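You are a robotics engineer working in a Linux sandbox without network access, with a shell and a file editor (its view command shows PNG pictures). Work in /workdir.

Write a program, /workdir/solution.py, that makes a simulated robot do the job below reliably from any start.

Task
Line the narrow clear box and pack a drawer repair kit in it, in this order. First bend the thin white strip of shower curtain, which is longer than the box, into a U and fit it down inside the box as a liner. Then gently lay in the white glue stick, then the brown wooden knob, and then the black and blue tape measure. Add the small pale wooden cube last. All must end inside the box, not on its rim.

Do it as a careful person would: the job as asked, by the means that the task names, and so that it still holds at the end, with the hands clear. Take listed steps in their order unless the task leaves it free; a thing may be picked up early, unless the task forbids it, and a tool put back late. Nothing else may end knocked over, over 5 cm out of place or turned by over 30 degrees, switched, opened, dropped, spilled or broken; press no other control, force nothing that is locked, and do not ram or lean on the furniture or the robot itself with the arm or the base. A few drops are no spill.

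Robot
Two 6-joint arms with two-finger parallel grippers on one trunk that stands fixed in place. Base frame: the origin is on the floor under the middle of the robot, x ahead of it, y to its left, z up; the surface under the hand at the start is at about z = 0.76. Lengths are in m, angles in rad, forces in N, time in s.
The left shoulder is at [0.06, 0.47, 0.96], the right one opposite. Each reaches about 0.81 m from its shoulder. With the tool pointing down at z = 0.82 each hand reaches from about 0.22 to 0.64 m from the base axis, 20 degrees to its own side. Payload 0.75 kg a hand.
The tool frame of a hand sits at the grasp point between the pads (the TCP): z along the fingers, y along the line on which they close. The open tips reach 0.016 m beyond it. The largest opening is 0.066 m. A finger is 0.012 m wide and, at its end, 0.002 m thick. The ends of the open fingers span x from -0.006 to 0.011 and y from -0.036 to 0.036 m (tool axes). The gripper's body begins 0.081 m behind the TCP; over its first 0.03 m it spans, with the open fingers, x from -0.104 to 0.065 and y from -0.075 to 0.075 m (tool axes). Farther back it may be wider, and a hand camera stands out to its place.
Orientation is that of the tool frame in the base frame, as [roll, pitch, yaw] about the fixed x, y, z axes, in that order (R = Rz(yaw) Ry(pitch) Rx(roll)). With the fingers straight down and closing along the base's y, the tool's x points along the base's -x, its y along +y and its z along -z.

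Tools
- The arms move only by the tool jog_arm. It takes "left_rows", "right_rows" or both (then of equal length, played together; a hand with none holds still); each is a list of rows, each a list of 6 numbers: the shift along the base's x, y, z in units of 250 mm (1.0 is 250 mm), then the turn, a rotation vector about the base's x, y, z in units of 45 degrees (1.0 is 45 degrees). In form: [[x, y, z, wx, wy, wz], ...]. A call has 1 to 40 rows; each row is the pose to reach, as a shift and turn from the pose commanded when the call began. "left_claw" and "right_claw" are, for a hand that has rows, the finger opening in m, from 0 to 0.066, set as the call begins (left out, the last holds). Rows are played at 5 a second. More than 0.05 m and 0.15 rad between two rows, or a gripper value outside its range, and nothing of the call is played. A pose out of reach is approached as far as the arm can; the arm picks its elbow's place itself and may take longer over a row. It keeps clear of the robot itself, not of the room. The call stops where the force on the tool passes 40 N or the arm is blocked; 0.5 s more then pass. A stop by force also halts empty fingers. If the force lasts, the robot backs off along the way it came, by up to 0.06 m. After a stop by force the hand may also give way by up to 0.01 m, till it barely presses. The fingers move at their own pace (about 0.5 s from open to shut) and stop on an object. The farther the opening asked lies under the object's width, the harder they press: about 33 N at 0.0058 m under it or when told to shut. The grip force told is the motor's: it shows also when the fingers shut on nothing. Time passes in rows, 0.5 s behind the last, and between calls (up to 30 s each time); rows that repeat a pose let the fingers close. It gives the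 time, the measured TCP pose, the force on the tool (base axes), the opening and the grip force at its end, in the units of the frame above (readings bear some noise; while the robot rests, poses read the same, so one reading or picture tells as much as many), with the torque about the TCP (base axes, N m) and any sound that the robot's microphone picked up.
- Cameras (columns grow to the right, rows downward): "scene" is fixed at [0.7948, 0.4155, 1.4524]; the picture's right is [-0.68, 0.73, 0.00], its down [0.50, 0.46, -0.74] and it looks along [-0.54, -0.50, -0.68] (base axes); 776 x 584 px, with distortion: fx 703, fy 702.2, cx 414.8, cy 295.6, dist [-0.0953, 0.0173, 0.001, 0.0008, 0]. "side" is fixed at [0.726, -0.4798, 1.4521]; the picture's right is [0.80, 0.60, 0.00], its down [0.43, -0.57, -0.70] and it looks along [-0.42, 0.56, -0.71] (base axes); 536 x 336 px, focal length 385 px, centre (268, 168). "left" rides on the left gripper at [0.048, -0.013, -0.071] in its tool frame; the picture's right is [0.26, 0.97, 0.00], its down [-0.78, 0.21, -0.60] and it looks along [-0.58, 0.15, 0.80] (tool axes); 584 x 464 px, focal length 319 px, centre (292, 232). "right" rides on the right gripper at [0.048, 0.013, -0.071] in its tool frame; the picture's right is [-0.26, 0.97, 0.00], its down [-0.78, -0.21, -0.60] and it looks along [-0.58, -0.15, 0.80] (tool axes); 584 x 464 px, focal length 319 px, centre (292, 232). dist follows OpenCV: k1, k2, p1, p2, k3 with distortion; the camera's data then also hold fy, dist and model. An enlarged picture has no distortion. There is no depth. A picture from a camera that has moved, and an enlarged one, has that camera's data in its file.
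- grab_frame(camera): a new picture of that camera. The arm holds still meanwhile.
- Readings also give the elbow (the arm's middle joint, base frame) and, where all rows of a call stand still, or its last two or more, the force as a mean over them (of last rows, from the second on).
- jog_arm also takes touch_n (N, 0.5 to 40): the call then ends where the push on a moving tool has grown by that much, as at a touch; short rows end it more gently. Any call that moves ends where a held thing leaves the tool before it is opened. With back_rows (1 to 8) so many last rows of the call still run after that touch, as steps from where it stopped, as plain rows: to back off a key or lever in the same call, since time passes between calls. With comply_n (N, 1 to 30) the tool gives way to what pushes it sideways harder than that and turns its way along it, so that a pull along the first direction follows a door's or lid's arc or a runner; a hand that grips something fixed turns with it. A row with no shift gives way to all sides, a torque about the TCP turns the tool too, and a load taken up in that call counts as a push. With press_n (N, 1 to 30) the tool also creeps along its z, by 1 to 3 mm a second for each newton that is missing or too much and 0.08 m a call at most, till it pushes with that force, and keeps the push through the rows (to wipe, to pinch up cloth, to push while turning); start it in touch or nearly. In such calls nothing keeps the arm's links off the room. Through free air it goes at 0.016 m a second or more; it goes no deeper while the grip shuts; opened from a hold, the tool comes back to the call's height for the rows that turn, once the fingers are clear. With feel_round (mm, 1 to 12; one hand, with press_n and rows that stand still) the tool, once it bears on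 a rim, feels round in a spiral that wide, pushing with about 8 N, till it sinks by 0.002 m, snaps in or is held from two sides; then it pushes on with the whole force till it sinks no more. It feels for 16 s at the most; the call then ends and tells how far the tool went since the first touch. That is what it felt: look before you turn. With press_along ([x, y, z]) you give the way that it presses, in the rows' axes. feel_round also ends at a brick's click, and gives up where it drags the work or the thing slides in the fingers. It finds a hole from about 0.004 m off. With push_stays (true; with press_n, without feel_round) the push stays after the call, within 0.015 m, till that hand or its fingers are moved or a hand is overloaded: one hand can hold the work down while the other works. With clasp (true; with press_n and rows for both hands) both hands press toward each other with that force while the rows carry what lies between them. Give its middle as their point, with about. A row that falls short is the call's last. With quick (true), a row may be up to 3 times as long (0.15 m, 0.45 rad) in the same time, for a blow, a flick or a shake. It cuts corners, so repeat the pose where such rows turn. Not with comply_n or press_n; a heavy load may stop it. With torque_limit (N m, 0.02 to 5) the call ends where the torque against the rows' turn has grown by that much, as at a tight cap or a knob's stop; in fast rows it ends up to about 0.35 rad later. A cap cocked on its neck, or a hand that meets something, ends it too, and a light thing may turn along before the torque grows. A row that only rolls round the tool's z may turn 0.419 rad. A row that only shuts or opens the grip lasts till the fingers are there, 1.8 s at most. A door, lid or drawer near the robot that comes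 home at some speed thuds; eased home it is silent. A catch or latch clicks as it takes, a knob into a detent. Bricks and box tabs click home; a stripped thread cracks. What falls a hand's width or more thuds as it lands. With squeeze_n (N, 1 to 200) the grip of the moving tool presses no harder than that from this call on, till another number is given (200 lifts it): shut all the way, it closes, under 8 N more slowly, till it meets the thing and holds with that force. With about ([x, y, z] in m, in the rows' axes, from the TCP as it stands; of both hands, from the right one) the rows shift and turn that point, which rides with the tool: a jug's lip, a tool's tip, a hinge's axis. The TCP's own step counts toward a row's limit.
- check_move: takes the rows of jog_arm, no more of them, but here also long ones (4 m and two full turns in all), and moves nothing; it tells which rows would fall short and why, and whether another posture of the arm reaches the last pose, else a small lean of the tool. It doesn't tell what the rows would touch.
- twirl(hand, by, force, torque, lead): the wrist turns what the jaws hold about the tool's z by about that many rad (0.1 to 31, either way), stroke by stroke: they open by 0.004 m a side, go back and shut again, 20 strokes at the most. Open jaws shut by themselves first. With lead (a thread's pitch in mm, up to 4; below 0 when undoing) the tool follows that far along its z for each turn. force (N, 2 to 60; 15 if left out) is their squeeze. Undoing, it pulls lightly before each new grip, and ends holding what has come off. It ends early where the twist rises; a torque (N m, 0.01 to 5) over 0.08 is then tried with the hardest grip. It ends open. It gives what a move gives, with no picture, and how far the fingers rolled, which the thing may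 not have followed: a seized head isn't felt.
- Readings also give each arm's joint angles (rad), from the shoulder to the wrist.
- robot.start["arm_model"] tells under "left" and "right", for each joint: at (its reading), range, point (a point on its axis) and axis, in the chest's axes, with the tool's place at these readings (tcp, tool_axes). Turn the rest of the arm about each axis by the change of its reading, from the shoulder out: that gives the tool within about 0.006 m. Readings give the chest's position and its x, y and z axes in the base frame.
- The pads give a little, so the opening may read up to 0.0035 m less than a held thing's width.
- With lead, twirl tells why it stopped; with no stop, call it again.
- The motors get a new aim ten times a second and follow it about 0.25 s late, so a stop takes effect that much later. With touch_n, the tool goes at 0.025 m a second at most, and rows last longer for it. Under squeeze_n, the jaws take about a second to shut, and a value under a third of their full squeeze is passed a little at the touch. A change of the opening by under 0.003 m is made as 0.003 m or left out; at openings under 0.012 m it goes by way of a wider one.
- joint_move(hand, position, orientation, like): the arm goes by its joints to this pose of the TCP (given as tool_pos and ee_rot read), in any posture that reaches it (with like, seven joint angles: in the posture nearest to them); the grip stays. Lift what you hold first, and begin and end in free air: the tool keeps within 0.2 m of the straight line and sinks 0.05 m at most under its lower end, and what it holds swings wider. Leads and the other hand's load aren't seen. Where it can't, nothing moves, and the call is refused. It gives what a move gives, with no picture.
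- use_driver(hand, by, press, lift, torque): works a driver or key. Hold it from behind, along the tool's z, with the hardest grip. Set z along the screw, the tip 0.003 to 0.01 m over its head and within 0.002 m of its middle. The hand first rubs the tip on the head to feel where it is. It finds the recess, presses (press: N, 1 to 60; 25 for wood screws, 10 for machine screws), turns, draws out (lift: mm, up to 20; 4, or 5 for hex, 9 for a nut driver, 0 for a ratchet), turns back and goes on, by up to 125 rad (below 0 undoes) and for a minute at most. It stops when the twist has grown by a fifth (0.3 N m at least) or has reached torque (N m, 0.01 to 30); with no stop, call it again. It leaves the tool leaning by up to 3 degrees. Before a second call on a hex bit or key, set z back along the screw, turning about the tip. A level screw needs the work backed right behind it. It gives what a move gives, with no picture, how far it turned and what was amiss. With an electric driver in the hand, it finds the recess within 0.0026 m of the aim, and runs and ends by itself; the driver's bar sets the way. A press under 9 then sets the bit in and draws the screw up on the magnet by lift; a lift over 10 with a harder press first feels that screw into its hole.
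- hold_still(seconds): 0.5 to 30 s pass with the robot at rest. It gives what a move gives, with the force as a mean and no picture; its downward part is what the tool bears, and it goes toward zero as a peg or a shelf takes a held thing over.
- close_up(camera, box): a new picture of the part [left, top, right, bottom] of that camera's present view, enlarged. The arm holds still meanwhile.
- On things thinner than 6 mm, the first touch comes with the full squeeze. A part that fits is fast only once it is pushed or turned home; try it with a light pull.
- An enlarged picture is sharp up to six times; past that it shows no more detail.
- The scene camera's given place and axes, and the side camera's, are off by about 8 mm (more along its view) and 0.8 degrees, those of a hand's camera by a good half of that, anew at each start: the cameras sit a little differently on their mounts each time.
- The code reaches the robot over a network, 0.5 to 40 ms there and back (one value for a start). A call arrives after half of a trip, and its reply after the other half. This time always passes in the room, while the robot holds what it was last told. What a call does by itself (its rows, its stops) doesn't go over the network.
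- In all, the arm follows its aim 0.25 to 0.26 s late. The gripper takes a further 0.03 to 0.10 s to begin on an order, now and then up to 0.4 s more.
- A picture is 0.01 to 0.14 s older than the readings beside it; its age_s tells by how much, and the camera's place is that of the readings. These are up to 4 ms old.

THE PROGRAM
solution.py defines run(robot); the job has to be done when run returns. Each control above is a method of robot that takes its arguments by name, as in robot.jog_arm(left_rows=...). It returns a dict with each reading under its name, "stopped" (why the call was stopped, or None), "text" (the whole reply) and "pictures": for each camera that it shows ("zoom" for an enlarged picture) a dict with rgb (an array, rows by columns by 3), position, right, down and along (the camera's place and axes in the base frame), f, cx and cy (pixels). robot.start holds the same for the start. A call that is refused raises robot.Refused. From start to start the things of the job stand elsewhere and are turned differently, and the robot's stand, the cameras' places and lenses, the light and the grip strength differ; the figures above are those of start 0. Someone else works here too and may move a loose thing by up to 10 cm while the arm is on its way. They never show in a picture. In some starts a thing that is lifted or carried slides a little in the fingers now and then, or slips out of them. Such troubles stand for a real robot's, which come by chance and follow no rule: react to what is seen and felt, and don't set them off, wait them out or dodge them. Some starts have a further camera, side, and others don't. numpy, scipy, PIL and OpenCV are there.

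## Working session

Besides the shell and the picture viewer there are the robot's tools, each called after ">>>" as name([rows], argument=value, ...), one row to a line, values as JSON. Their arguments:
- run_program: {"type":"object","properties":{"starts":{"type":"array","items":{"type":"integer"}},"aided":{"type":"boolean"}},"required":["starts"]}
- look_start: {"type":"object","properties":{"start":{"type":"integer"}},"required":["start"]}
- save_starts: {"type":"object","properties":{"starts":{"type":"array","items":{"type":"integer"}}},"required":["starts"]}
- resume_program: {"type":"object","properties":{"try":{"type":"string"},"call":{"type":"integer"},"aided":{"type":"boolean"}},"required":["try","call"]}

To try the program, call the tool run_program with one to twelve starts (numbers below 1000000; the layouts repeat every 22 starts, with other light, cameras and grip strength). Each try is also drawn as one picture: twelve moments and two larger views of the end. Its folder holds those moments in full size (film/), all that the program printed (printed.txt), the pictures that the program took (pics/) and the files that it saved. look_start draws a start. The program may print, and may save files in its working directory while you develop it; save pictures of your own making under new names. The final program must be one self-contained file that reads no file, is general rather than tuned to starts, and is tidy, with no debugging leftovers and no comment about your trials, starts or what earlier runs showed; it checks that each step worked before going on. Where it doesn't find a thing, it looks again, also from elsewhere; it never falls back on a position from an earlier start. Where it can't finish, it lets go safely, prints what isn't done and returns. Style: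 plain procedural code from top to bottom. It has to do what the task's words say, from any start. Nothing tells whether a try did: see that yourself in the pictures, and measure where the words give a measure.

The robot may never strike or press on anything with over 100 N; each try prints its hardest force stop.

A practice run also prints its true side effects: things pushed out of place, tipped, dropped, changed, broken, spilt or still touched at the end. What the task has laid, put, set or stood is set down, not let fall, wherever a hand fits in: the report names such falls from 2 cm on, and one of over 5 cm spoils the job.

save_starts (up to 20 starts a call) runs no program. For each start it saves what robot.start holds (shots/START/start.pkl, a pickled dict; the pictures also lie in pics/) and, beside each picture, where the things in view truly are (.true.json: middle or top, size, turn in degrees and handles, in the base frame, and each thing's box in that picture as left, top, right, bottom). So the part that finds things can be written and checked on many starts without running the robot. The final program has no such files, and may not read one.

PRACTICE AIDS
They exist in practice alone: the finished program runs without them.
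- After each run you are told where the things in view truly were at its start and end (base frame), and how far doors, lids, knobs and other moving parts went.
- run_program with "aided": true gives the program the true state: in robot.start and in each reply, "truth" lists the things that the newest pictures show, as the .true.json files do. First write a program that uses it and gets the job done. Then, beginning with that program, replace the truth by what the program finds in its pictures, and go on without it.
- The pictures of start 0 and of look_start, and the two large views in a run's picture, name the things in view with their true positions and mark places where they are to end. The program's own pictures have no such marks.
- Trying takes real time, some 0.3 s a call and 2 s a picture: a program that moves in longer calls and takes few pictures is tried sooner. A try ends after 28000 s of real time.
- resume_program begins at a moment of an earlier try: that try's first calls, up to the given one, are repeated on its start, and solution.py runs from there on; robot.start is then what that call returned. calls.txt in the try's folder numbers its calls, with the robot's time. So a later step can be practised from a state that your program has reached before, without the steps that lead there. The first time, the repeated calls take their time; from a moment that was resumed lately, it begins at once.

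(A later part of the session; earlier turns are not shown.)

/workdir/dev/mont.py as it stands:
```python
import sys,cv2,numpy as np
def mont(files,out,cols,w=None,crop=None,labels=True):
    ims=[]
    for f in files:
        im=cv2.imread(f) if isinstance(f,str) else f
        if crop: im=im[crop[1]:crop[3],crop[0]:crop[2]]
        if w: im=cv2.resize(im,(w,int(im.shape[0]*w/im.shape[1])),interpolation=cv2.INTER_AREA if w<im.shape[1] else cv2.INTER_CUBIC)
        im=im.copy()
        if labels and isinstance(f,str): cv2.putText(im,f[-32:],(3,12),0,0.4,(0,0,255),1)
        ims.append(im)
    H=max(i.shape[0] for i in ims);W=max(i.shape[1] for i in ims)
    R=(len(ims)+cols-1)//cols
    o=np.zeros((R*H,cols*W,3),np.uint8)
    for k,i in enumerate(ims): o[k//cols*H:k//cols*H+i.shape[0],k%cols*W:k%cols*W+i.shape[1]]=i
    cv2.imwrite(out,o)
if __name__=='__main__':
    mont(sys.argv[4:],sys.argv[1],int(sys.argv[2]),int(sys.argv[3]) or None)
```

View /tmp/m.png

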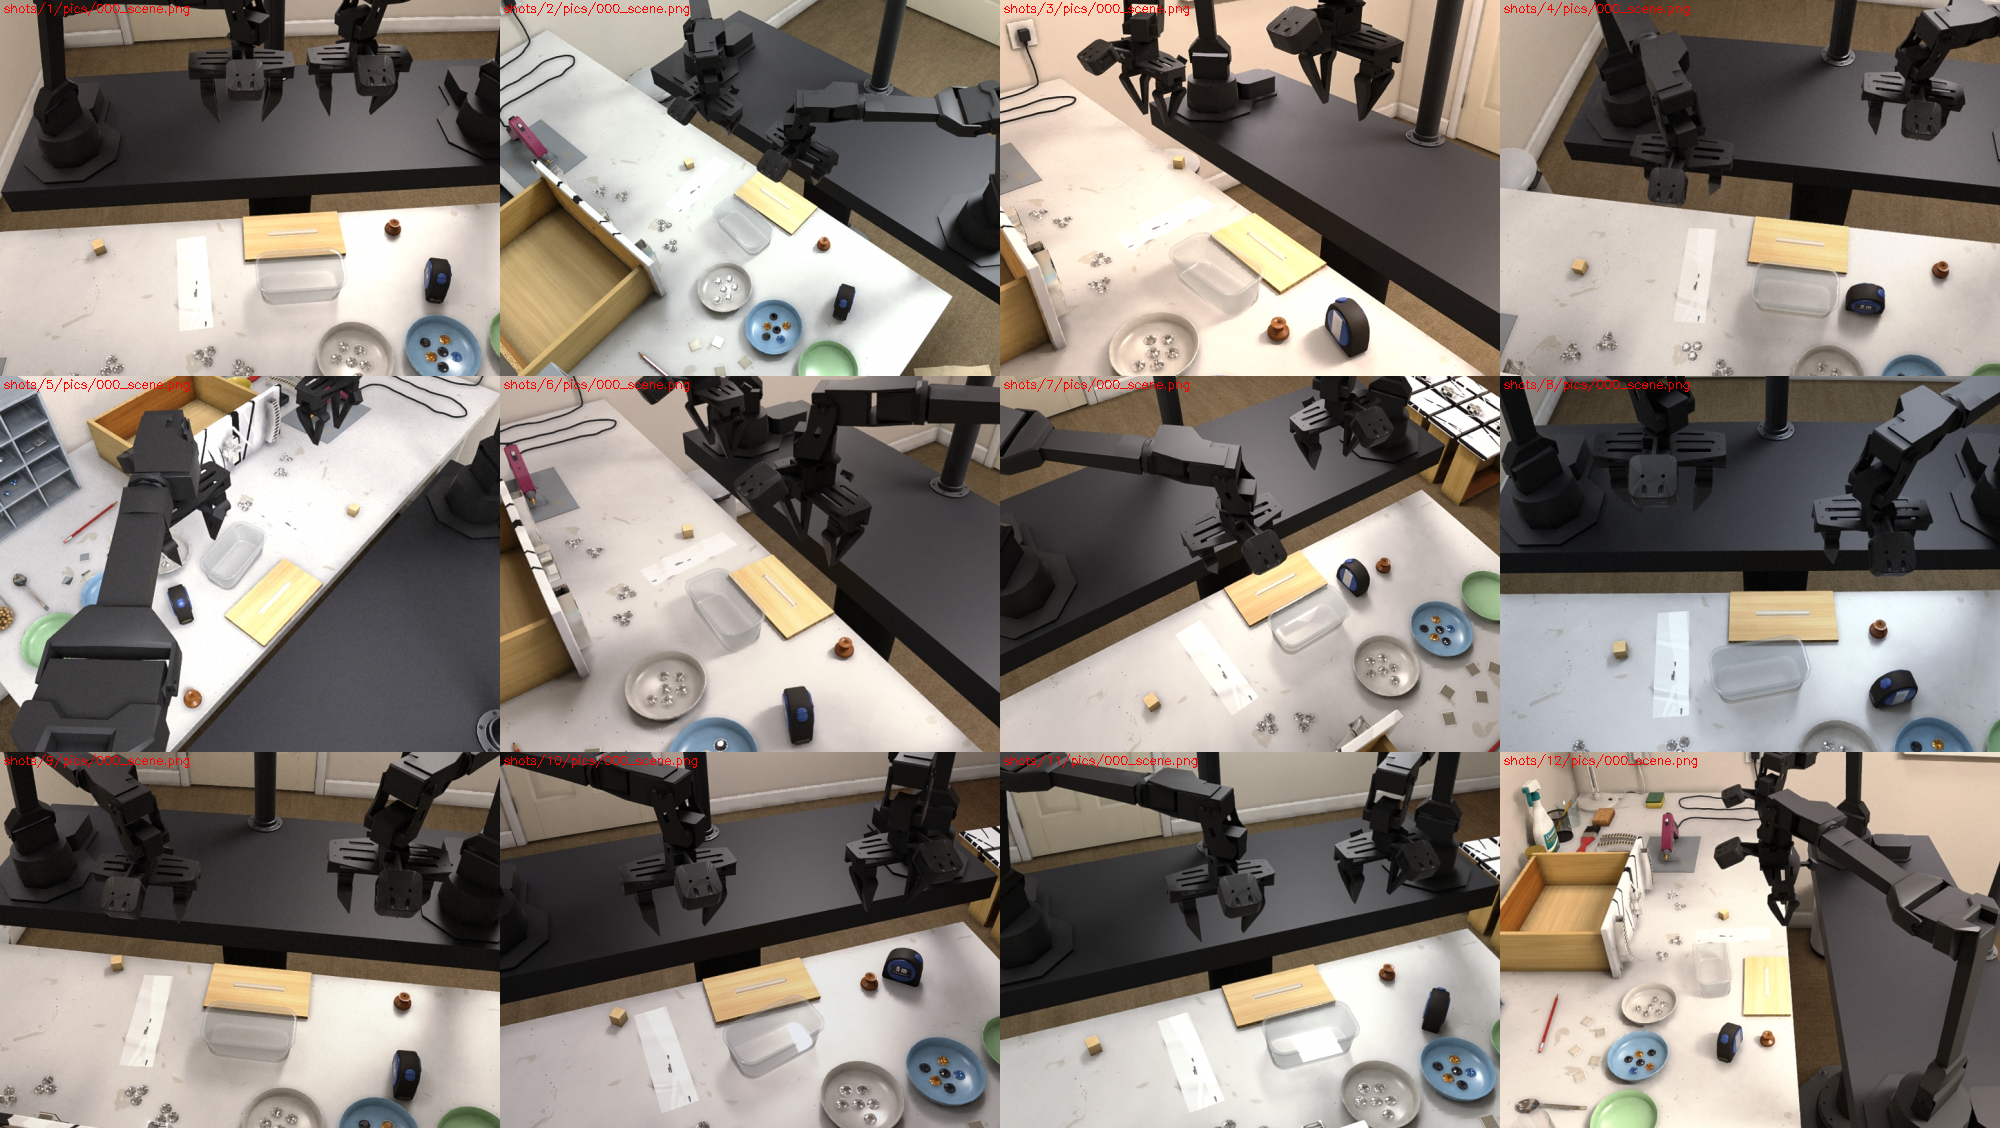

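View /tmp/m2.png

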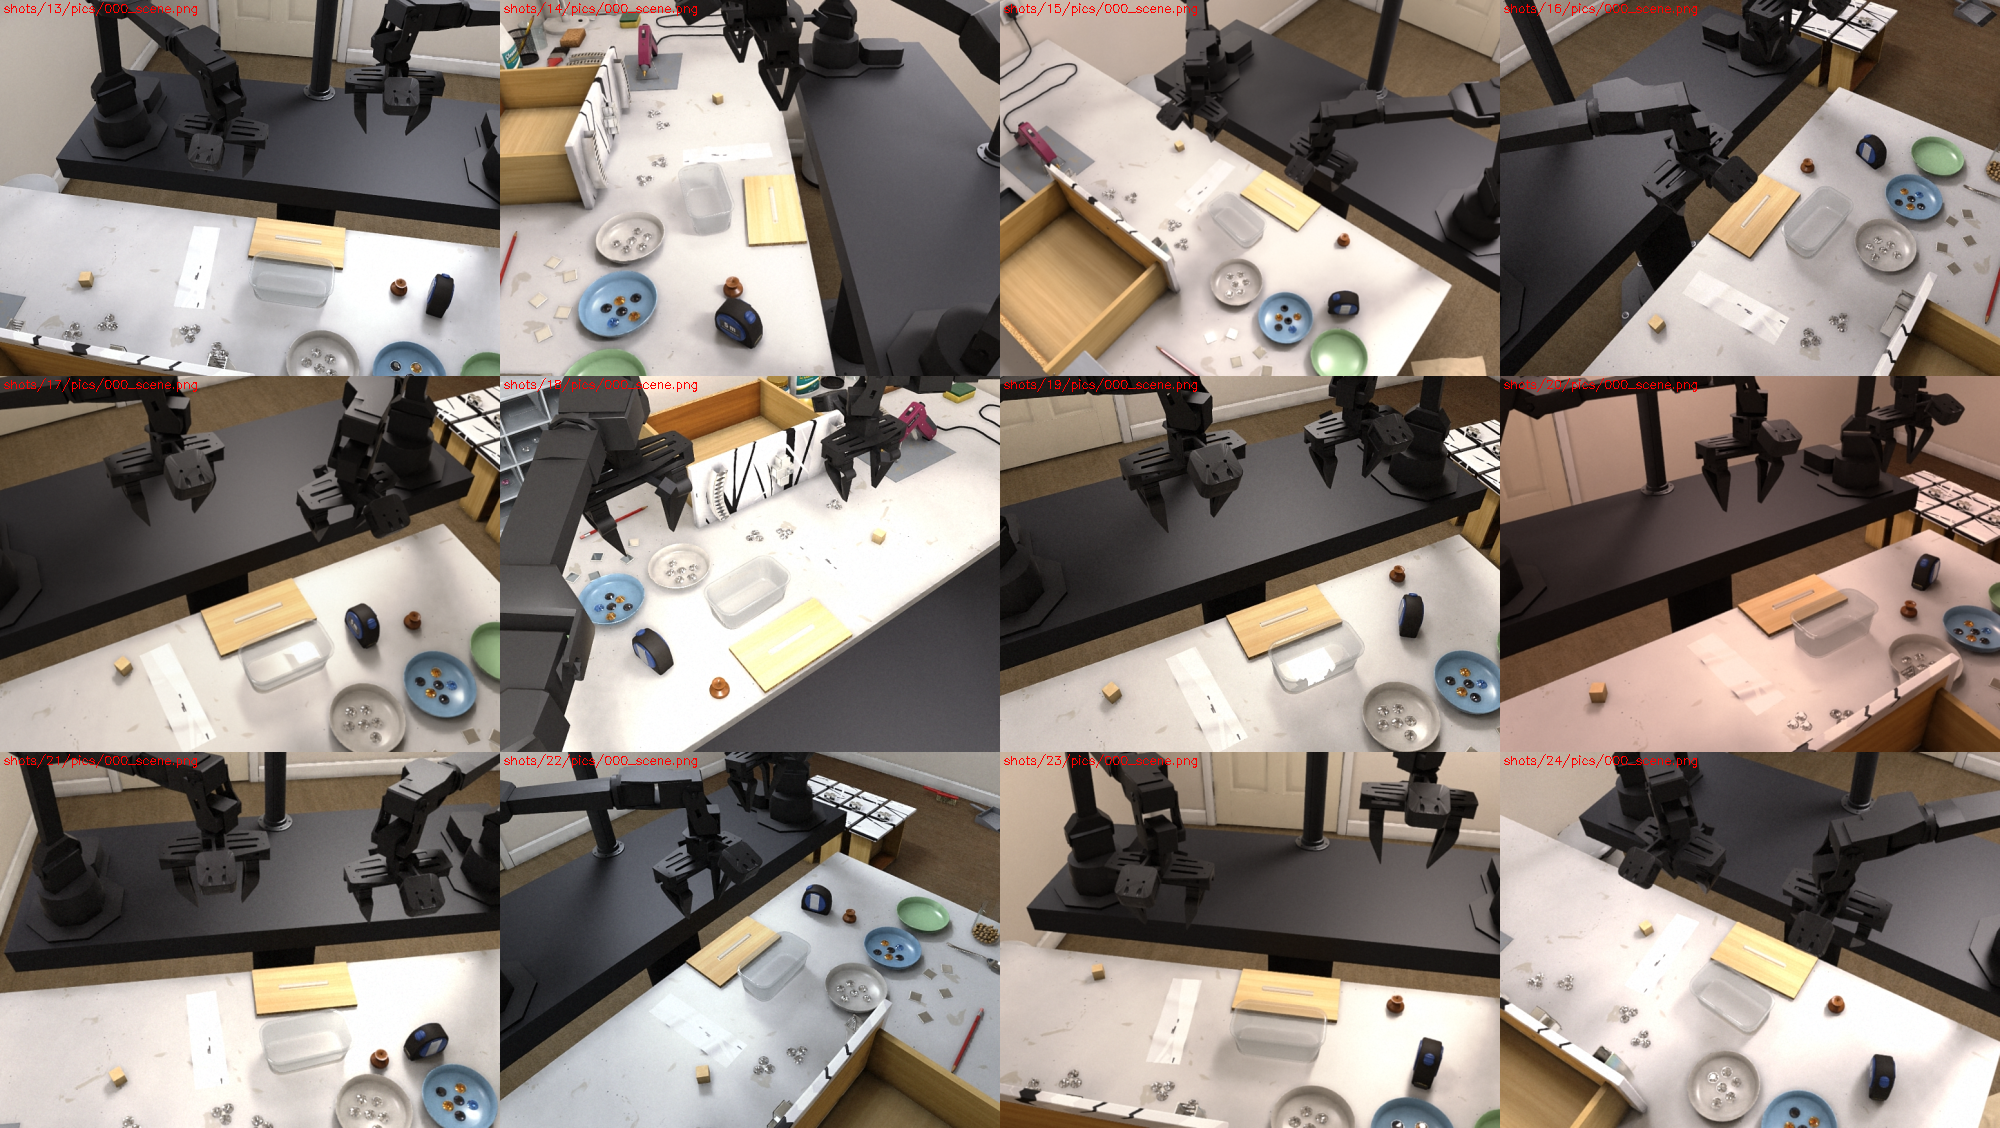

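```bash
cd /workdir; python3 dev/mont.py /tmp/m.png 4 500 $(for i in 1 2 3 4 5 6 10 12 18 20 21 22; do echo shots/$i/pics/000_right.png; done); cat shots/2/pics/000_scene.true.json | cut -c1-700
```

```text
{"time_s": 0.0, "things": [{"name": "shower curtain scrap", "centre": [0.37, -0.2, 0.761], "corners": [[0.476, -0.222, 0.76], [0.472, -0.162, 0.76], [0.264, -0.178, 0.76], [0.268, -0.238, 0.76]], "top_z": 0.764, "own_corners": [[0.264, -0.178, 0.76], [0.268, -0.238, 0.76], [0.476, -0.222, 0.76], [0.472, -0.162, 0.76]], "lies_open": 1.0, "box": [257, 243, 359, 334]}, {"name": "ring box", "top": [0.407, 0.002, 0.764], "size": [0.13, 0.058], "yaw": -97.0}, {"name": "glue stick", "centre": [0.28, 0.0, 0.774], "size": [0.011, 0.011, 0.1], "yaw": 0.0, "tilt": 90, "foot_top_z": [0.768, 0.781], "box": [403, 291, 452, 327]}, {"name": "old wooden knob", "centre": [0.307, 0.18, 0.773], "size": [0.034, 
```

View /tmp/m.png

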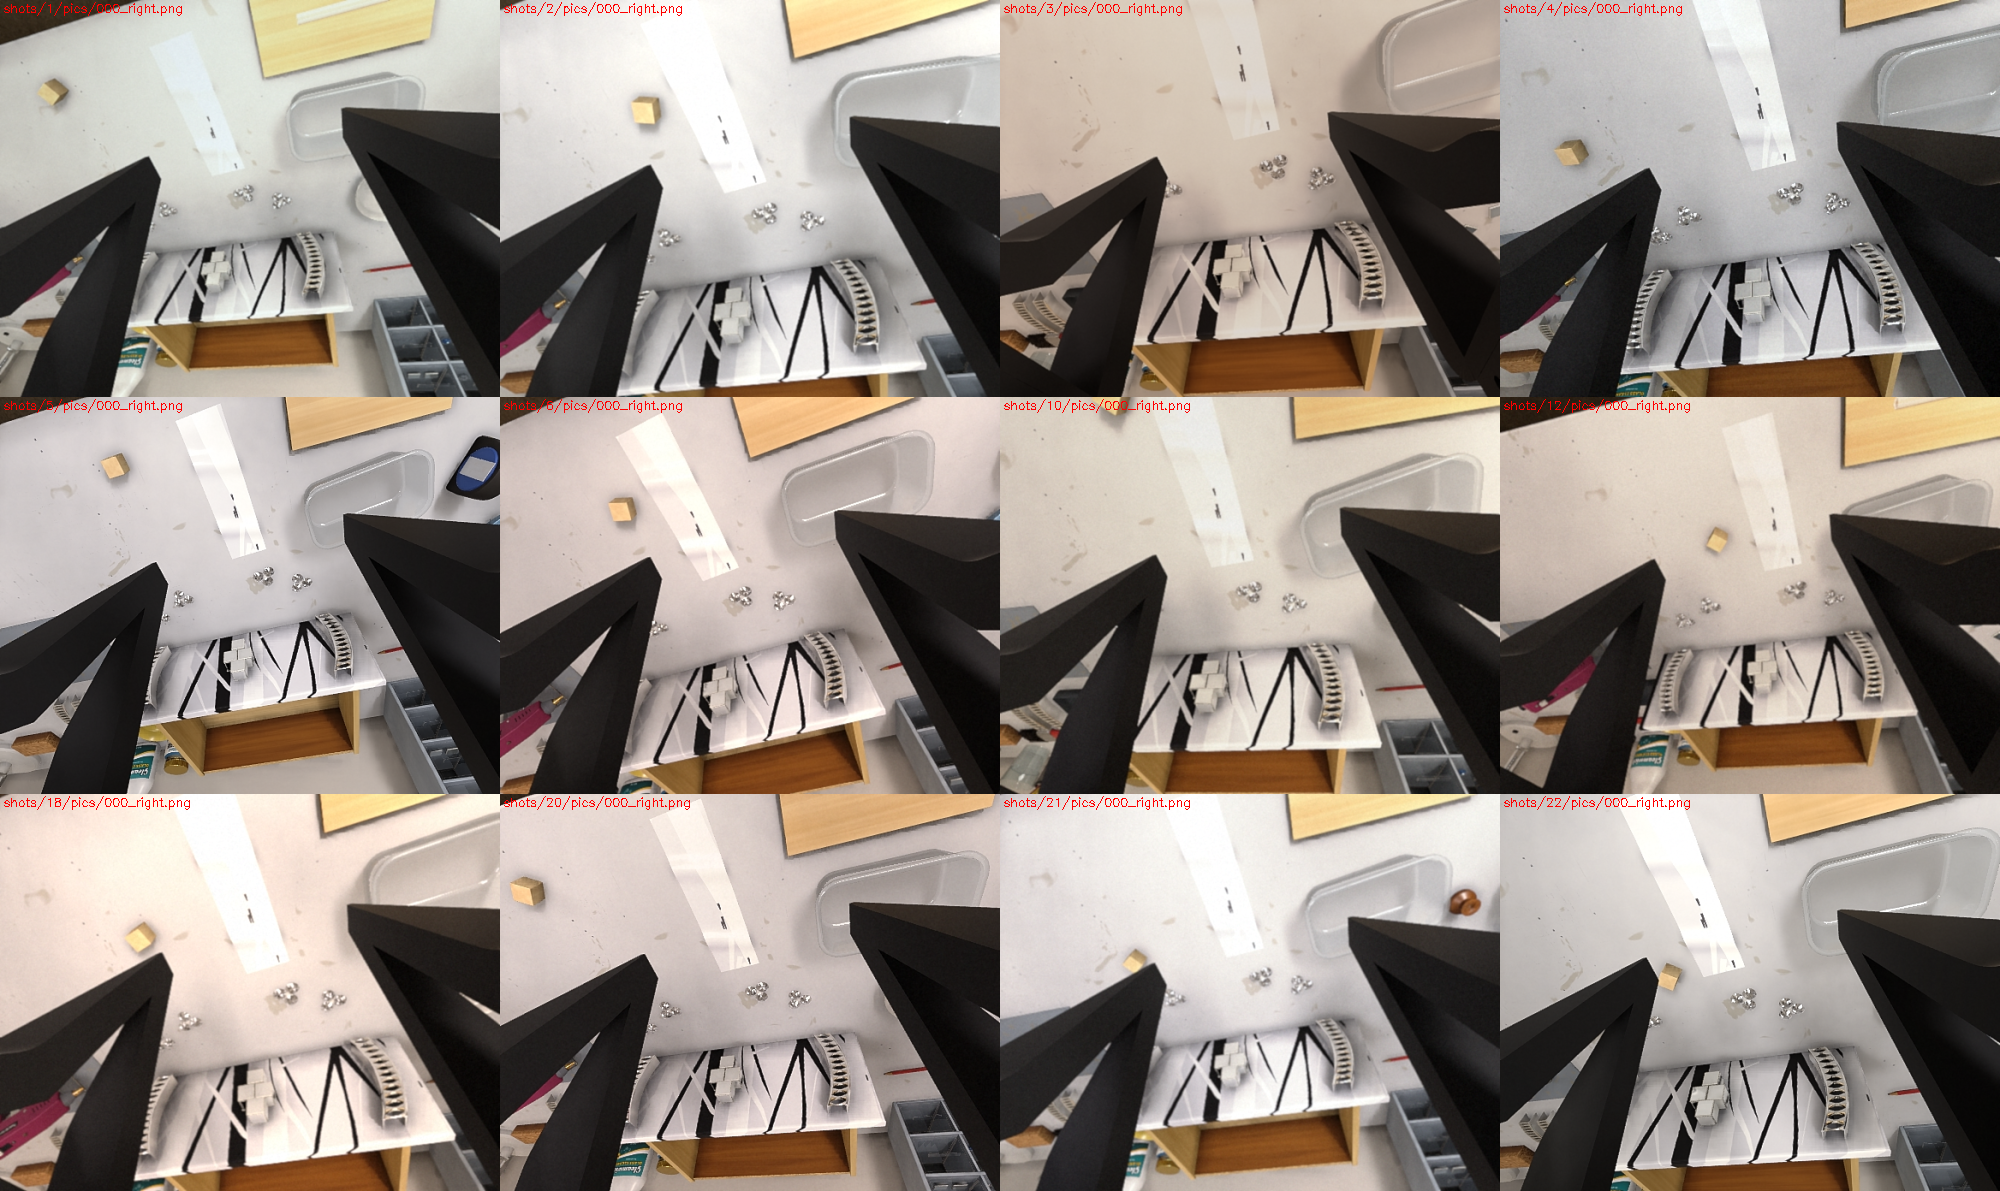

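```bash
cd /workdir; cat > dev/base.py <<'E'
import time, pickle
import cv2
import numpy as np
from scipy.spatial.transform import Rotation as Rot

DOWN = np.diag([-1.0, 1.0, -1.0])
S = {}

def Rz(a): return Rot.from_rotvec([0, 0, a]).as_matrix()
def Ry(a): return Rot.from_rotvec([0, a, 0]).as_matrix()
def Rx(a): return Rot.from_rotvec([a, 0, 0]).as_matrix()

def pose(h, r=None):
    r = r or S['last']
    return np.array(r[h + '_tool_pos']), Rot.from_euler('xyz', r[h + '_ee_rot']).as_matrix()

def init(robot):
    S['robot'] = robot; S['last'] = robot.start; S['log'] = []
    S['cmd'] = {h: pose(h) for h in ('left', 'right')}

def note(r, tag=''):
    if 'left_tool_pos' in r or 'right_tool_pos' in r:
        S['last'] = {**S['last'], **r}
    return r

def move(h, p=None, R=None, step=0.03, turn=0.12, hold=0, claw=None, show=True, **kw):
    p0, R0 = S['cmd'][h]
    p = p0 if p is None else np.array(p, float); R = R0 if R is None else R
    w = Rot.from_matrix(R @ R0.T).as_rotvec(); d = p - p0
    n = int(max(1, np.ceil(np.linalg.norm(d) / step), np.ceil(np.linalg.norm(w) / turn)))
    n = min(n, 40 - hold)
    rows = [list(np.r_[d * k / n / 0.25, w * k / n / (np.pi / 4)]) for k in range(1, n + 1)]
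    rows += rows[-1:] * hold
    a = {h + '_rows': [[float(x) for x in r] for r in rows]}
    if claw is not None: a[h + '_claw'] = claw
    r = note(S['robot'].jog_arm(**a, **kw))
    S['cmd'][h] = (p, R)
    if r['stopped'] or 'press_n' in kw: S['cmd'][h] = (pose(h)[0], R)
    if show:
        pm, Rm = pose(h)
        print(h, 'cmd', p.round(4), 'err mm', ((pm - p) * 1000).round(1), 'deg', np.degrees(Rot.from_matrix(Rm @ R.T).as_rotvec()).round(1), 'F', r[h + '_contact_force'], 'gap', r[h + '_finger_gap'], r[h + '_gripper_force'], 't', r['time_s'], r['stopped'], list(r.get('pictures', {})))
    return r

def thing(r, name):
    tr = r['truth']
    if isinstance(tr, dict): tr = tr.get('things', tr)
    for t in tr:
        if t['name'] == name and 'centre' in t: return t

def dump(name, o):
    pickle.dump(o, open(name, 'wb'))
E
cat > dev/e1.py <<'E'
def run(robot):
    init(robot)
    print(robot.start['truth'])
    print([a for a in dir(robot) if not a.startswith('_')])
    r = move('left', [0.3, 0.3, 1.05])
    print(r.keys()); print(r['text'])
    r = robot.close_up(camera='scene', box=[216, 240, 366, 360]); print(r.keys()); print(r['text'])
    r = robot.close_up(camera='side', box=[150, 210, 270, 300])
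    move('right', [0.37, -0.2, 0.9], DOWN)
    r = robot.grab_frame(camera='right'); print(r.keys()); print(r['text'])
    move('right', [0.37, -0.2, 0.82], DOWN)
    robot.grab_frame(camera='right')
    move('right', [0.37, -0.2, 0.82], Rz(np.pi/2+0.07) @ DOWN, claw=0.03)
    robot.grab_frame(camera='right')
    r = move('right', [0.37, -0.2, 0.76], touch_n=4, step=0.005); print(r['text'])
    robot.grab_frame(camera='right')
    robot.close_up(camera='side', box=[150, 190, 270, 300])
    r = move('right', None, hold=5, press_n=5); print(r['text'])
    r = move('right', None, hold=5, press_n=5, claw=0.0); print(r['text'])
    robot.grab_frame(camera='right')
    robot.close_up(camera='side', box=[150, 190, 270, 300])
    move('right', [0.37, -0.2, 0.83], step=0.01)
    robot.grab_frame(camera='right')
    robot.close_up(camera='side', box=[130, 150, 290, 300])
    r = move('right', [0.37, -0.2, 0.93], step=0.02)
    robot.grab_frame(camera='right')
    r = robot.close_up(camera='side', box=[110, 110, 300, 300])
    r = robot.grab_frame(camera='scene')
    print(thing(r, 'shower curtain scrap'))
E
cat dev/base.py dev/e1.py > solution.py
```

```text
(no output)
```

>>> run_program(starts=[0], aided=true)

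```text
start 0: the program ran to its end; ended at 17 s after 23 calls; force stops 0; side effects: none; picture: runs/003_start0/film.png
truly, at the start (base frame, m): shower curtain scrap middle [0.37, -0.2, 0.761], its own corners [[0.264, -0.178, 0.76], [0.268, -0.238, 0.76], [0.476, -0.222, 0.76], [0.472, -0.162, 0.76]], 100% lying open; ring box top [0.4, 0.0, 0.764], turned -90.0 degrees; glue stick middle [0.28, 0.0, 0.774], turned 0.0 degrees; old wooden knob middle [0.42, 0.259, 0.773], turned -31.0 degrees; tape measure middle [0.333, 0.239, 0.793], turned -162.0 degrees; wooden block middle [0.459, -0.262, 0.772], turned -40.0 degrees; ring box middle [0.4, 0.0, 0.79], turned -90.0 degrees; trial board middle [0.28, 0.0, 0.764], turned -90.0 degrees; gem cluster middle [0.524, -0.178, 0.763], turned -15.0 degrees; gem cluster middle [0.552, -0.116, 0.763], turned -70.0 degrees; clear gem middle [0.528, 0.063, 0.767], turned -137.0 degrees; clear gem middle [0.549, 0.047, 0.767], turned -8.0 degrees; gem cluster middle [0.537, -0.337, 0.763], turned 40.0 degrees; clear gem middle [0.536, 0.088, 0.767], turned 155.0 degrees; white dish middle [0.555, 0.075, 0.773], turned -90.0 degrees; clear gem middle [0.557, 0.071, 0.767], turned -133.0 degrees
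truly, at the end (base frame, m): shower curtain scrap middle [0.37, -0.2, 0.761], its own corners [[0.264, -0.178, 0.76], [0.268, -0.238, 0.76], [0.476, -0.222, 0.76], [0.472, -0.162, 0.76]], 100% lying open; ring box top [0.4, 0.0, 0.764], turned -90.0 degrees; glue stick middle [0.28, 0.0, 0.774], turned 0.0 degrees; old wooden knob middle [0.42, 0.259, 0.773], turned -31.0 degrees; tape measure middle [0.333, 0.239, 0.793], turned -162.0 degrees; wooden block middle [0.459, -0.262, 0.772], turned -40.0 degrees; ring box middle [0.4, 0.0, 0.79], turned -90.0 degrees; gem cluster middle [0.524, -0.178, 0.763], turned -15.0 degrees; gem cluster middle [0.552, -0.116, 0.763], turned -70.0 degrees; gem cluster middle [0.537, -0.337, 0.763], turned 40.0 degrees; trial board middle [0.28, 0.0, 0.764], turned -90.0 degrees; gem cluster middle [0.562, -0.395, 0.763], turned -82.0 degrees; clear gem middle [0.549, 0.047, 0.767], turned -8.0 degrees; clear gem middle [0.528, 0.063, 0.767], turned -137.0 degrees; clear gem middle [0.557, 0.071, 0.767], turned -133.0 degrees; white dish middle [0.555, 0.075, 0.773], turned -90.0 degrees
-3.3] deg [ 0.7  1.2 -0.2] F [3.5, 2.7, 6.2] gap 0.0301 0.2 t 11.4 None []
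time_s: 11.4
left_tool_pos: [0.2989, 0.2981, 1.0494]
left_ee_rot: [3.128, -0.019, 3.14]
left_contact_force: [-0.5, -0.8, 1.2]
left_mean force: [0.45, -1.08, 1.71]
left_ft_torque: [0.26, 0.18, 0.01]
left_finger_gap: 0.0661
left_gripper_force: 0.1
left_joint angles: [0.623, -0.197, 0.0, 1.824, 0.002, 1.539, 0.621]
left_elbow: [0.0598, 0.4698, 1.2659]
right_tool_pos: [0.3703, -0.1997, 0.8022]
right_ee_rot: [3.122, 0.014, -1.505]
right_contact_force: [3.5, 2.7, 6.2]
right_mean force: [4.48, 3.77, 1.72]
right_ft_torque: [-0.27, 0.22, 0.03]
right_finger_gap: 0.0301
right_gripper_force: 0.2
right_joint angles: [0.705, 0.468, 0.0, 1.829, 0.028, 0.852, -0.951]
right_elbow: [0.2031, -0.3481, 1.2009]
right joints allow a turn about the tool's z of: [4.014, -2.094]
chest position: [0.0002, -0.0002, 0.96]
chest axes: [[1.0, 0.0, 0.0], [0.0, 1.0, 0.0], [0.0, 0.0, 1.0]]
right cmd [ 0.3703 -0.1997  0.8022] err mm [ -0.4  -0.4 -15.3] deg [ 0.5  1.3 -0.3] F [3.1, 2.8, 5.6] gap 0.0 26.2 t 13.3 None []
time_s: 13.3
left_tool_pos: [0.299, 0.2981, 1.0493]
left_ee_rot: [3.128, -0.019, -3.141]
left_contact_force: [-1.1, -0.8, 1.1]
left_mean force: [0.34, -1.05, 1.81]
left_ft_torque: [0.21, 0.15, 0.03]
left_finger_gap: 0.0661
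left_gripper_force: 0.1
left_joint angles: [0.623, -0.197, 0.0, 1.824, 0.002, 1.539, 0.621]
left_elbow: [0.0598, 0.4698, 1.2659]
right_tool_pos: [0.3699, -0.2001, 0.7869]
right_ee_rot: [3.12, 0.01, -1.506]
right_contact_force: [3.1, 2.8, 5.6]
right_mean force: [1.9, 0.91, 5.37]
right_ft_torque: [-0.27, 0.28, 0.05]
right_finger_gap: 0.0
right_gripper_force: 26.2
right_joint angles: [0.707, 0.503, 0.0, 1.833, 0.03, 0.819, -0.951]
right_elbow: [0.21, -0.3419, 1.1942]
right joints allow a turn about the tool's z of: [4.014, -2.094]
chest position: [0.0002, -0.0002, 0.96]
chest axes: [[1.0, 0.0, 0.0], [0.0, 1.0, 0.0], [0.0, 0.0, 1.0]]
right cmd [ 0.37 -0.2   0.83] err mm [ -8.   -6.  -18.7] deg [-1.   3.2 -0.3] F [-1.9, -1.1, -8.7] gap 0.0 26.0 t 14.9 None []
right cmd [ 0.37 -0.2   0.93] err mm [ -4.   -1.7 -19.8] deg [-1.   3.2 -0.1] F [-1.3, -0.1, -9.6] gap 0.0 25.6 t 16.7 None []
{'name': 'shower curtain scrap', 'centre': [0.37, -0.2, 0.761], 'corners': [[0.476, -0.222, 0.76], [0.472, -0.162, 0.76], [0.264, -0.178, 0.76], [0.268, -0.238, 0.76]], 'top_z': 0.764, 'own_corners': [[0.264, -0.178, 0.76], [0.268, -0.238, 0.76], [0.476, -0.222, 0.76], [0.472, -0.162, 0.76]], 'lies_open': 1.0}
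```

```bash
cd /workdir; ls -R runs/003_start0; cat runs/003_start0/calls.txt | cut -c1-200; grep -v -E '^(left_|right_|chest|time_s)' runs/003_start0/printed.txt | cut -c1-500
```

```text
runs/003_start0:
calls.txt
film
film.png
pics
printed.txt
solution.py

runs/003_start0/film:
00_0s.png
01_0s.png
02_8s.png
03_8s.png
04_8s.png
05_13s.png
06_13s.png
07_17s.png
08_17s.png
09_17s.png
10_17s.png
11_17s.png

runs/003_start0/pics:
000_left.json
000_left.png
000_right.json
000_right.png
000_scene.json
000_scene.png
000_side.json
000_side.png
002_zoom.json
002_zoom.png
003_zoom.json
003_zoom.png
005_right.json
005_right.png
007_right.json
007_right.png
010_right.json
010_right.png
012_right.json
012_right.png
013_zoom.json
013_zoom.png
017_right.json
017_right.png
018_zoom.json
018_zoom.png
020_right.json
020_right.png
021_zoom.json
021_zoom.png
023_right.json
023_right.png
024_zoom.json
024_zoom.png
025_scene.json
025_scene.png
1 1.6 s jog_arm
2 1.6 s close_up
3 1.7 s close_up
4 3.2 s jog_arm
5 3.2 s grab_frame
6 4.4 s jog_arm
7 4.4 s grab_frame
8 8.0 s jog_arm
9 8.0 s grab_frame
10 9.6 s jog_arm
11 9.6 s grab_frame
12 9.7 s close_up
13 11.4 s jog_arm
14 13.3 s jog_arm
15 13.4 s grab_frame
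16 13.4 s close_up
17 14.9 s jog_arm
18 15.0 s grab_frame
19 15.0 s close_up
20 16.7 s jog_arm
21 16.8 s grab_frame
22 16.8 s close_up
23 16.8 s grab_frame
[{'name': 'shower curtain scrap', 'centre': [0.37, -0.2, 0.761], 'corners': [[0.476, -0.222, 0.76], [0.472, -0.162, 0.76], [0.264, -0.178, 0.76], [0.268, -0.238, 0.76]], 'top_z': 0.764, 'own_corners': [[0.264, -0.178, 0.76], [0.268, -0.238, 0.76], [0.476, -0.222, 0.76], [0.472, -0.162, 0.76]], 'lies_open': 1.0}, {'name': 'ring box', 'top': [0.4, 0.0, 0.764], 'size': [0.13, 0.058], 'yaw': -90.0}, {'name': 'glue stick', 'centre': [0.28, 0.0, 0.774], 'size': [0.011, 0.011, 0.1], 'yaw': 0.0, 'tilt':
['Refused', 'start']
left cmd [0.3  0.3  1.05] err mm [-0.1 -3.2  0.7] deg [ 0.4  0.7 -0. ] F [11.7, -9.5, 6.7] gap 0.0661 0.0 t 1.6 None []
dict_keys(['stopped', 'text', 'time_s', 'left_tool_pos', 'left_ee_rot', 'left_contact_force', 'left_ft_torque', 'left_finger_gap', 'left_gripper_force', 'left_joint angles', 'left_elbow', 'right_tool_pos', 'right_ee_rot', 'right_contact_force', 'right_ft_torque', 'right_finger_gap', 'right_gripper_force', 'right_joint angles', 'right_elbow', "left joints allow a turn about the tool's z of", 'chest position', 'chest axes', 'truth', 'pictures'])
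left joints allow a turn about the tool's z of: [3.665, -2.443]
dict_keys(['stopped', 'text', '4.82 times; it has an f, cx and cy of its own', 'truth', 'pictures'])
4.82 times; it has an f, cx and cy of its own
right cmd [ 0.37 -0.2   0.9 ] err mm [-0.8  1.2  1.1] deg [ 0.1  0.2 -0.1] F [7.1, 6.6, 2.7] gap 0.0661 0.1 t 3.2 None []
dict_keys(['stopped', 'text', 'taken', 'truth', 'pictures'])
taken
right cmd [ 0.37 -0.2   0.82] err mm [-0.7  0.5  8.9] deg [ 0.7 -0.5 -0.1] F [2.1, 3.1, 6.1] gap 0.0661 0.1 t 4.4 None []
right cmd [ 0.37 -0.2   0.82] err mm [-3.2 -2.4  4.3] deg [ 0.4  1.6 -0.3] F [-9.8, -8.1, 1.9] gap 0.0301 0.1 t 8.0 None []
right cmd [ 0.37 -0.2   0.76] err mm [-3.3 -2.6 45.5] deg [-0.2  2.2 -0.2] F [1.8, 1.6, -4.6] gap 0.0301 0.0 t 9.6 stopped in row 5 (right hand): the force on the tool changed by as much as was asked; the commanded pose now lies on the row's line, as far along as the tool got []
right joints allow a turn about the tool's z of: [4.014, -2.094]
stopped in row 5 (right hand): the force on the tool changed by as much as was asked; the commanded pose now lies on the row's line, as far along as the tool got
right cmd [ 0.3667 -0.2026  0.8055] err mm [ 3.6  2.9 -3.3] deg [ 0.7  1.2 -0.2] F [3.5, 2.7, 6.2] gap 0.0301 0.2 t 11.4 None []
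right joints allow a turn about the tool's z of: [4.014, -2.094]
right cmd [ 0.3703 -0.1997  0.8022] err mm [ -0.4  -0.4 -15.3] deg [ 0.5  1.3 -0.3] F [3.1, 2.8, 5.6] gap 0.0 26.2 t 13.3 None []
right joints allow a turn about the tool's z of: [4.014, -2.094]
right cmd [ 0.37 -0.2   0.83] err mm [ -8.   -6.  -18.7] deg [-1.   3.2 -0.3] F [-1.9, -1.1, -8.7] gap 0.0 26.0 t 14.9 None []
right cmd [ 0.37 -0.2   0.93] err mm [ -4.   -1.7 -19.8] deg [-1.   3.2 -0.1] F [-1.3, -0.1, -9.6] gap 0.0 25.6 t 16.7 None []
{'name': 'shower curtain scrap', 'centre': [0.37, -0.2, 0.761], 'corners': [[0.476, -0.222, 0.76], [0.472, -0.162, 0.76], [0.264, -0.178, 0.76], [0.268, -0.238, 0.76]], 'top_z': 0.764, 'own_corners': [[0.264, -0.178, 0.76], [0.268, -0.238, 0.76], [0.476, -0.222, 0.76], [0.472, -0.162, 0.76]], 'lies_open': 1.0}
```

View /workdir/runs/003_start0/film.png

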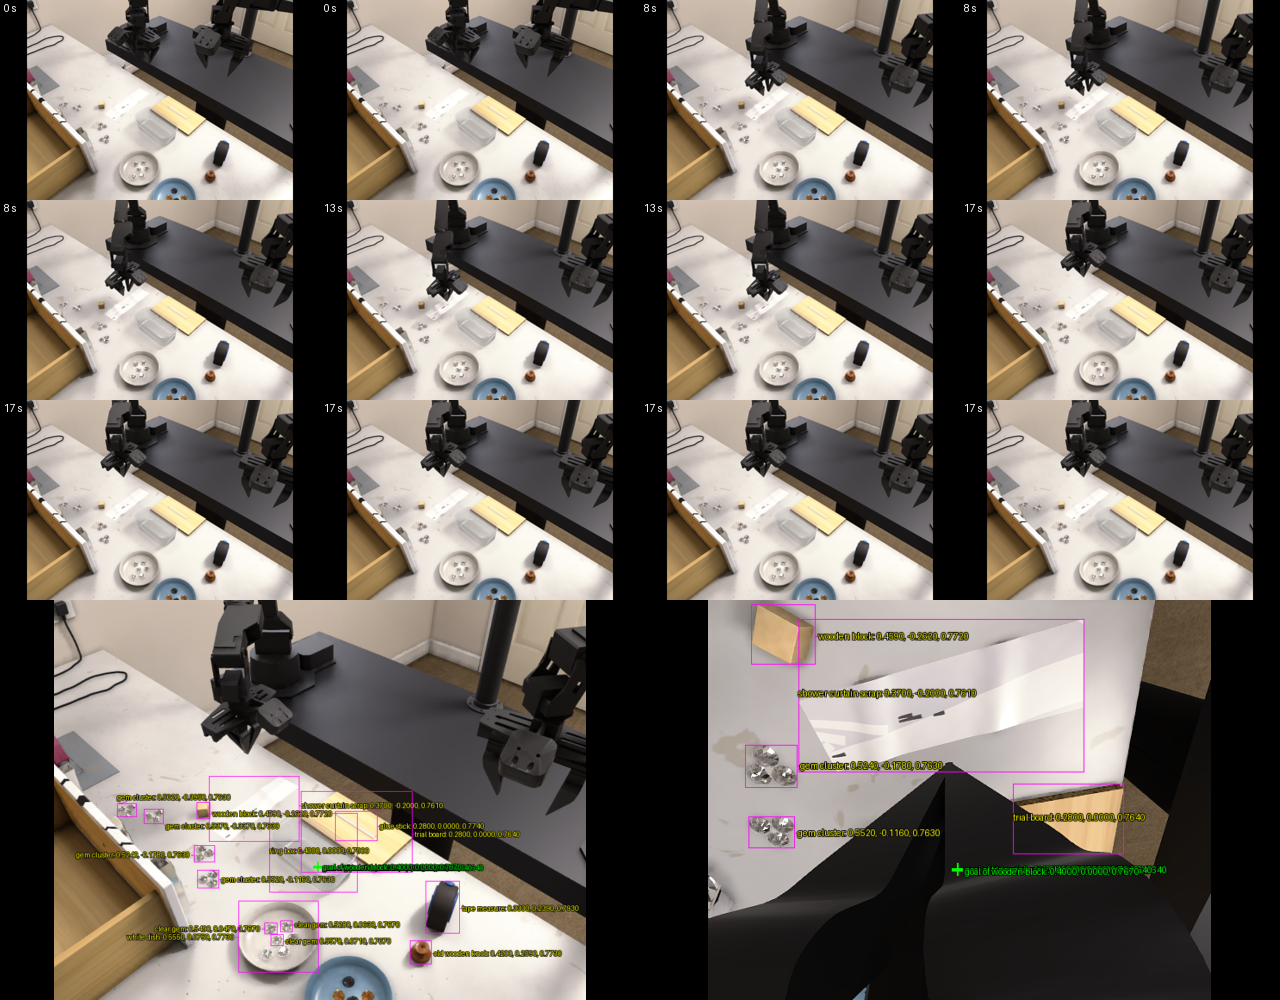

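```bash
cd /workdir; R=runs/003_start0/pics; python3 dev/mont.py /tmp/m.png 3 0 $R/002_zoom.png $R/005_right.png $R/007_right.png $R/010_right.png $R/017_right.png $R/018_zoom.png; cat $R/002_zoom.json
```

```text
{"position": [0.7948, 0.4155, 1.4524], "right": [-0.6795, 0.7337, 0.0], "down": [0.4962, 0.4596, -0.7366], "along": [-0.5404, -0.5005, -0.6764], "f": 3386.7, "cx": 988.7, "cy": 270.5, "age_s": 0.087}
```

View /tmp/m.png

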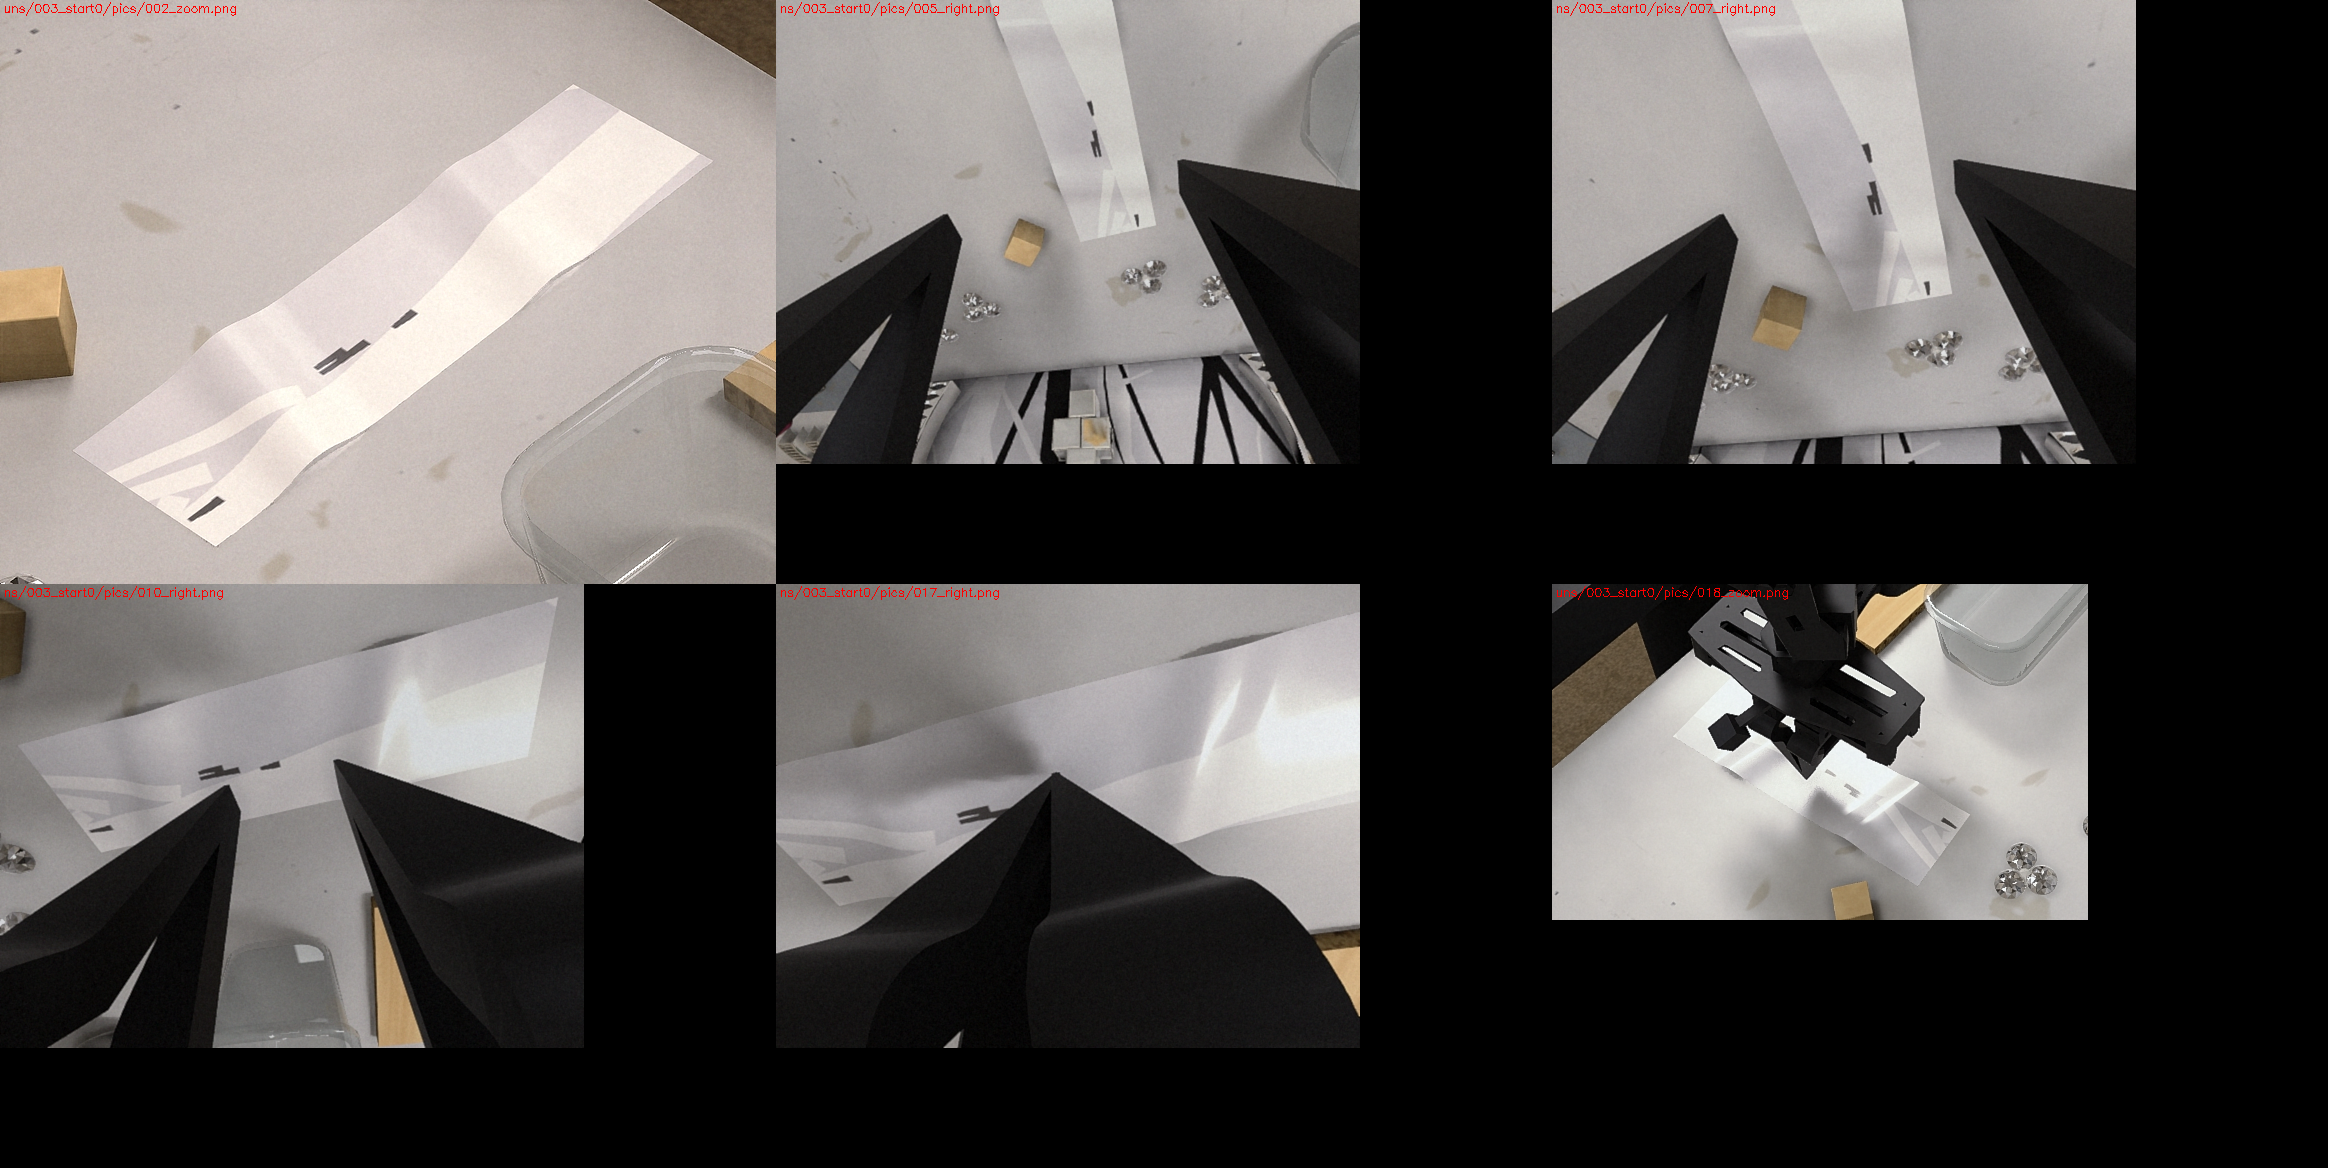

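```bash
cd /workdir; cat > dev/e2.py <<'E'
def run(robot):
    init(robot)
    r = move('left', [0.3, 0.3, 1.05])
    R = Rz(np.pi/2+0.075) @ DOWN
    x, y = 0.42, -0.196
    move('right', [x, y, 0.85], R, claw=0.035)
    for z in (0.82, 0.80, 0.79, 0.78, 0.775, 0.77, 0.765, 0.76, 0.755):
        move('right', [x, y, z], step=0.005)
    robot.grab_frame(camera='right')
    robot.close_up(camera='side', box=[150, 190, 270, 300])
    r = move('right', None, hold=3, claw=0.0)
    robot.grab_frame(camera='right')
    robot.close_up(camera='side', box=[150, 190, 270, 300])
    move('right', [x, y, 0.83], step=0.01)
    robot.grab_frame(camera='right')
    robot.close_up(camera='side', box=[130, 150, 290, 300])
    r = move('right', [x, y, 0.88], step=0.02)
    r = robot.close_up(camera='side', box=[110, 110, 300, 300])
    print(thing(r, 'shower curtain scrap'))
    r = move('right', [x, y, 0.98], step=0.02)
    robot.grab_frame(camera='right')
    r = robot.close_up(camera='side', box=[110, 110, 300, 300])
    r = robot.grab_frame(camera='scene')
    print(thing(r, 'shower curtain scrap'))
E
cat dev/base.py dev/e2.py > solution.py
```

```text
(no output)
```

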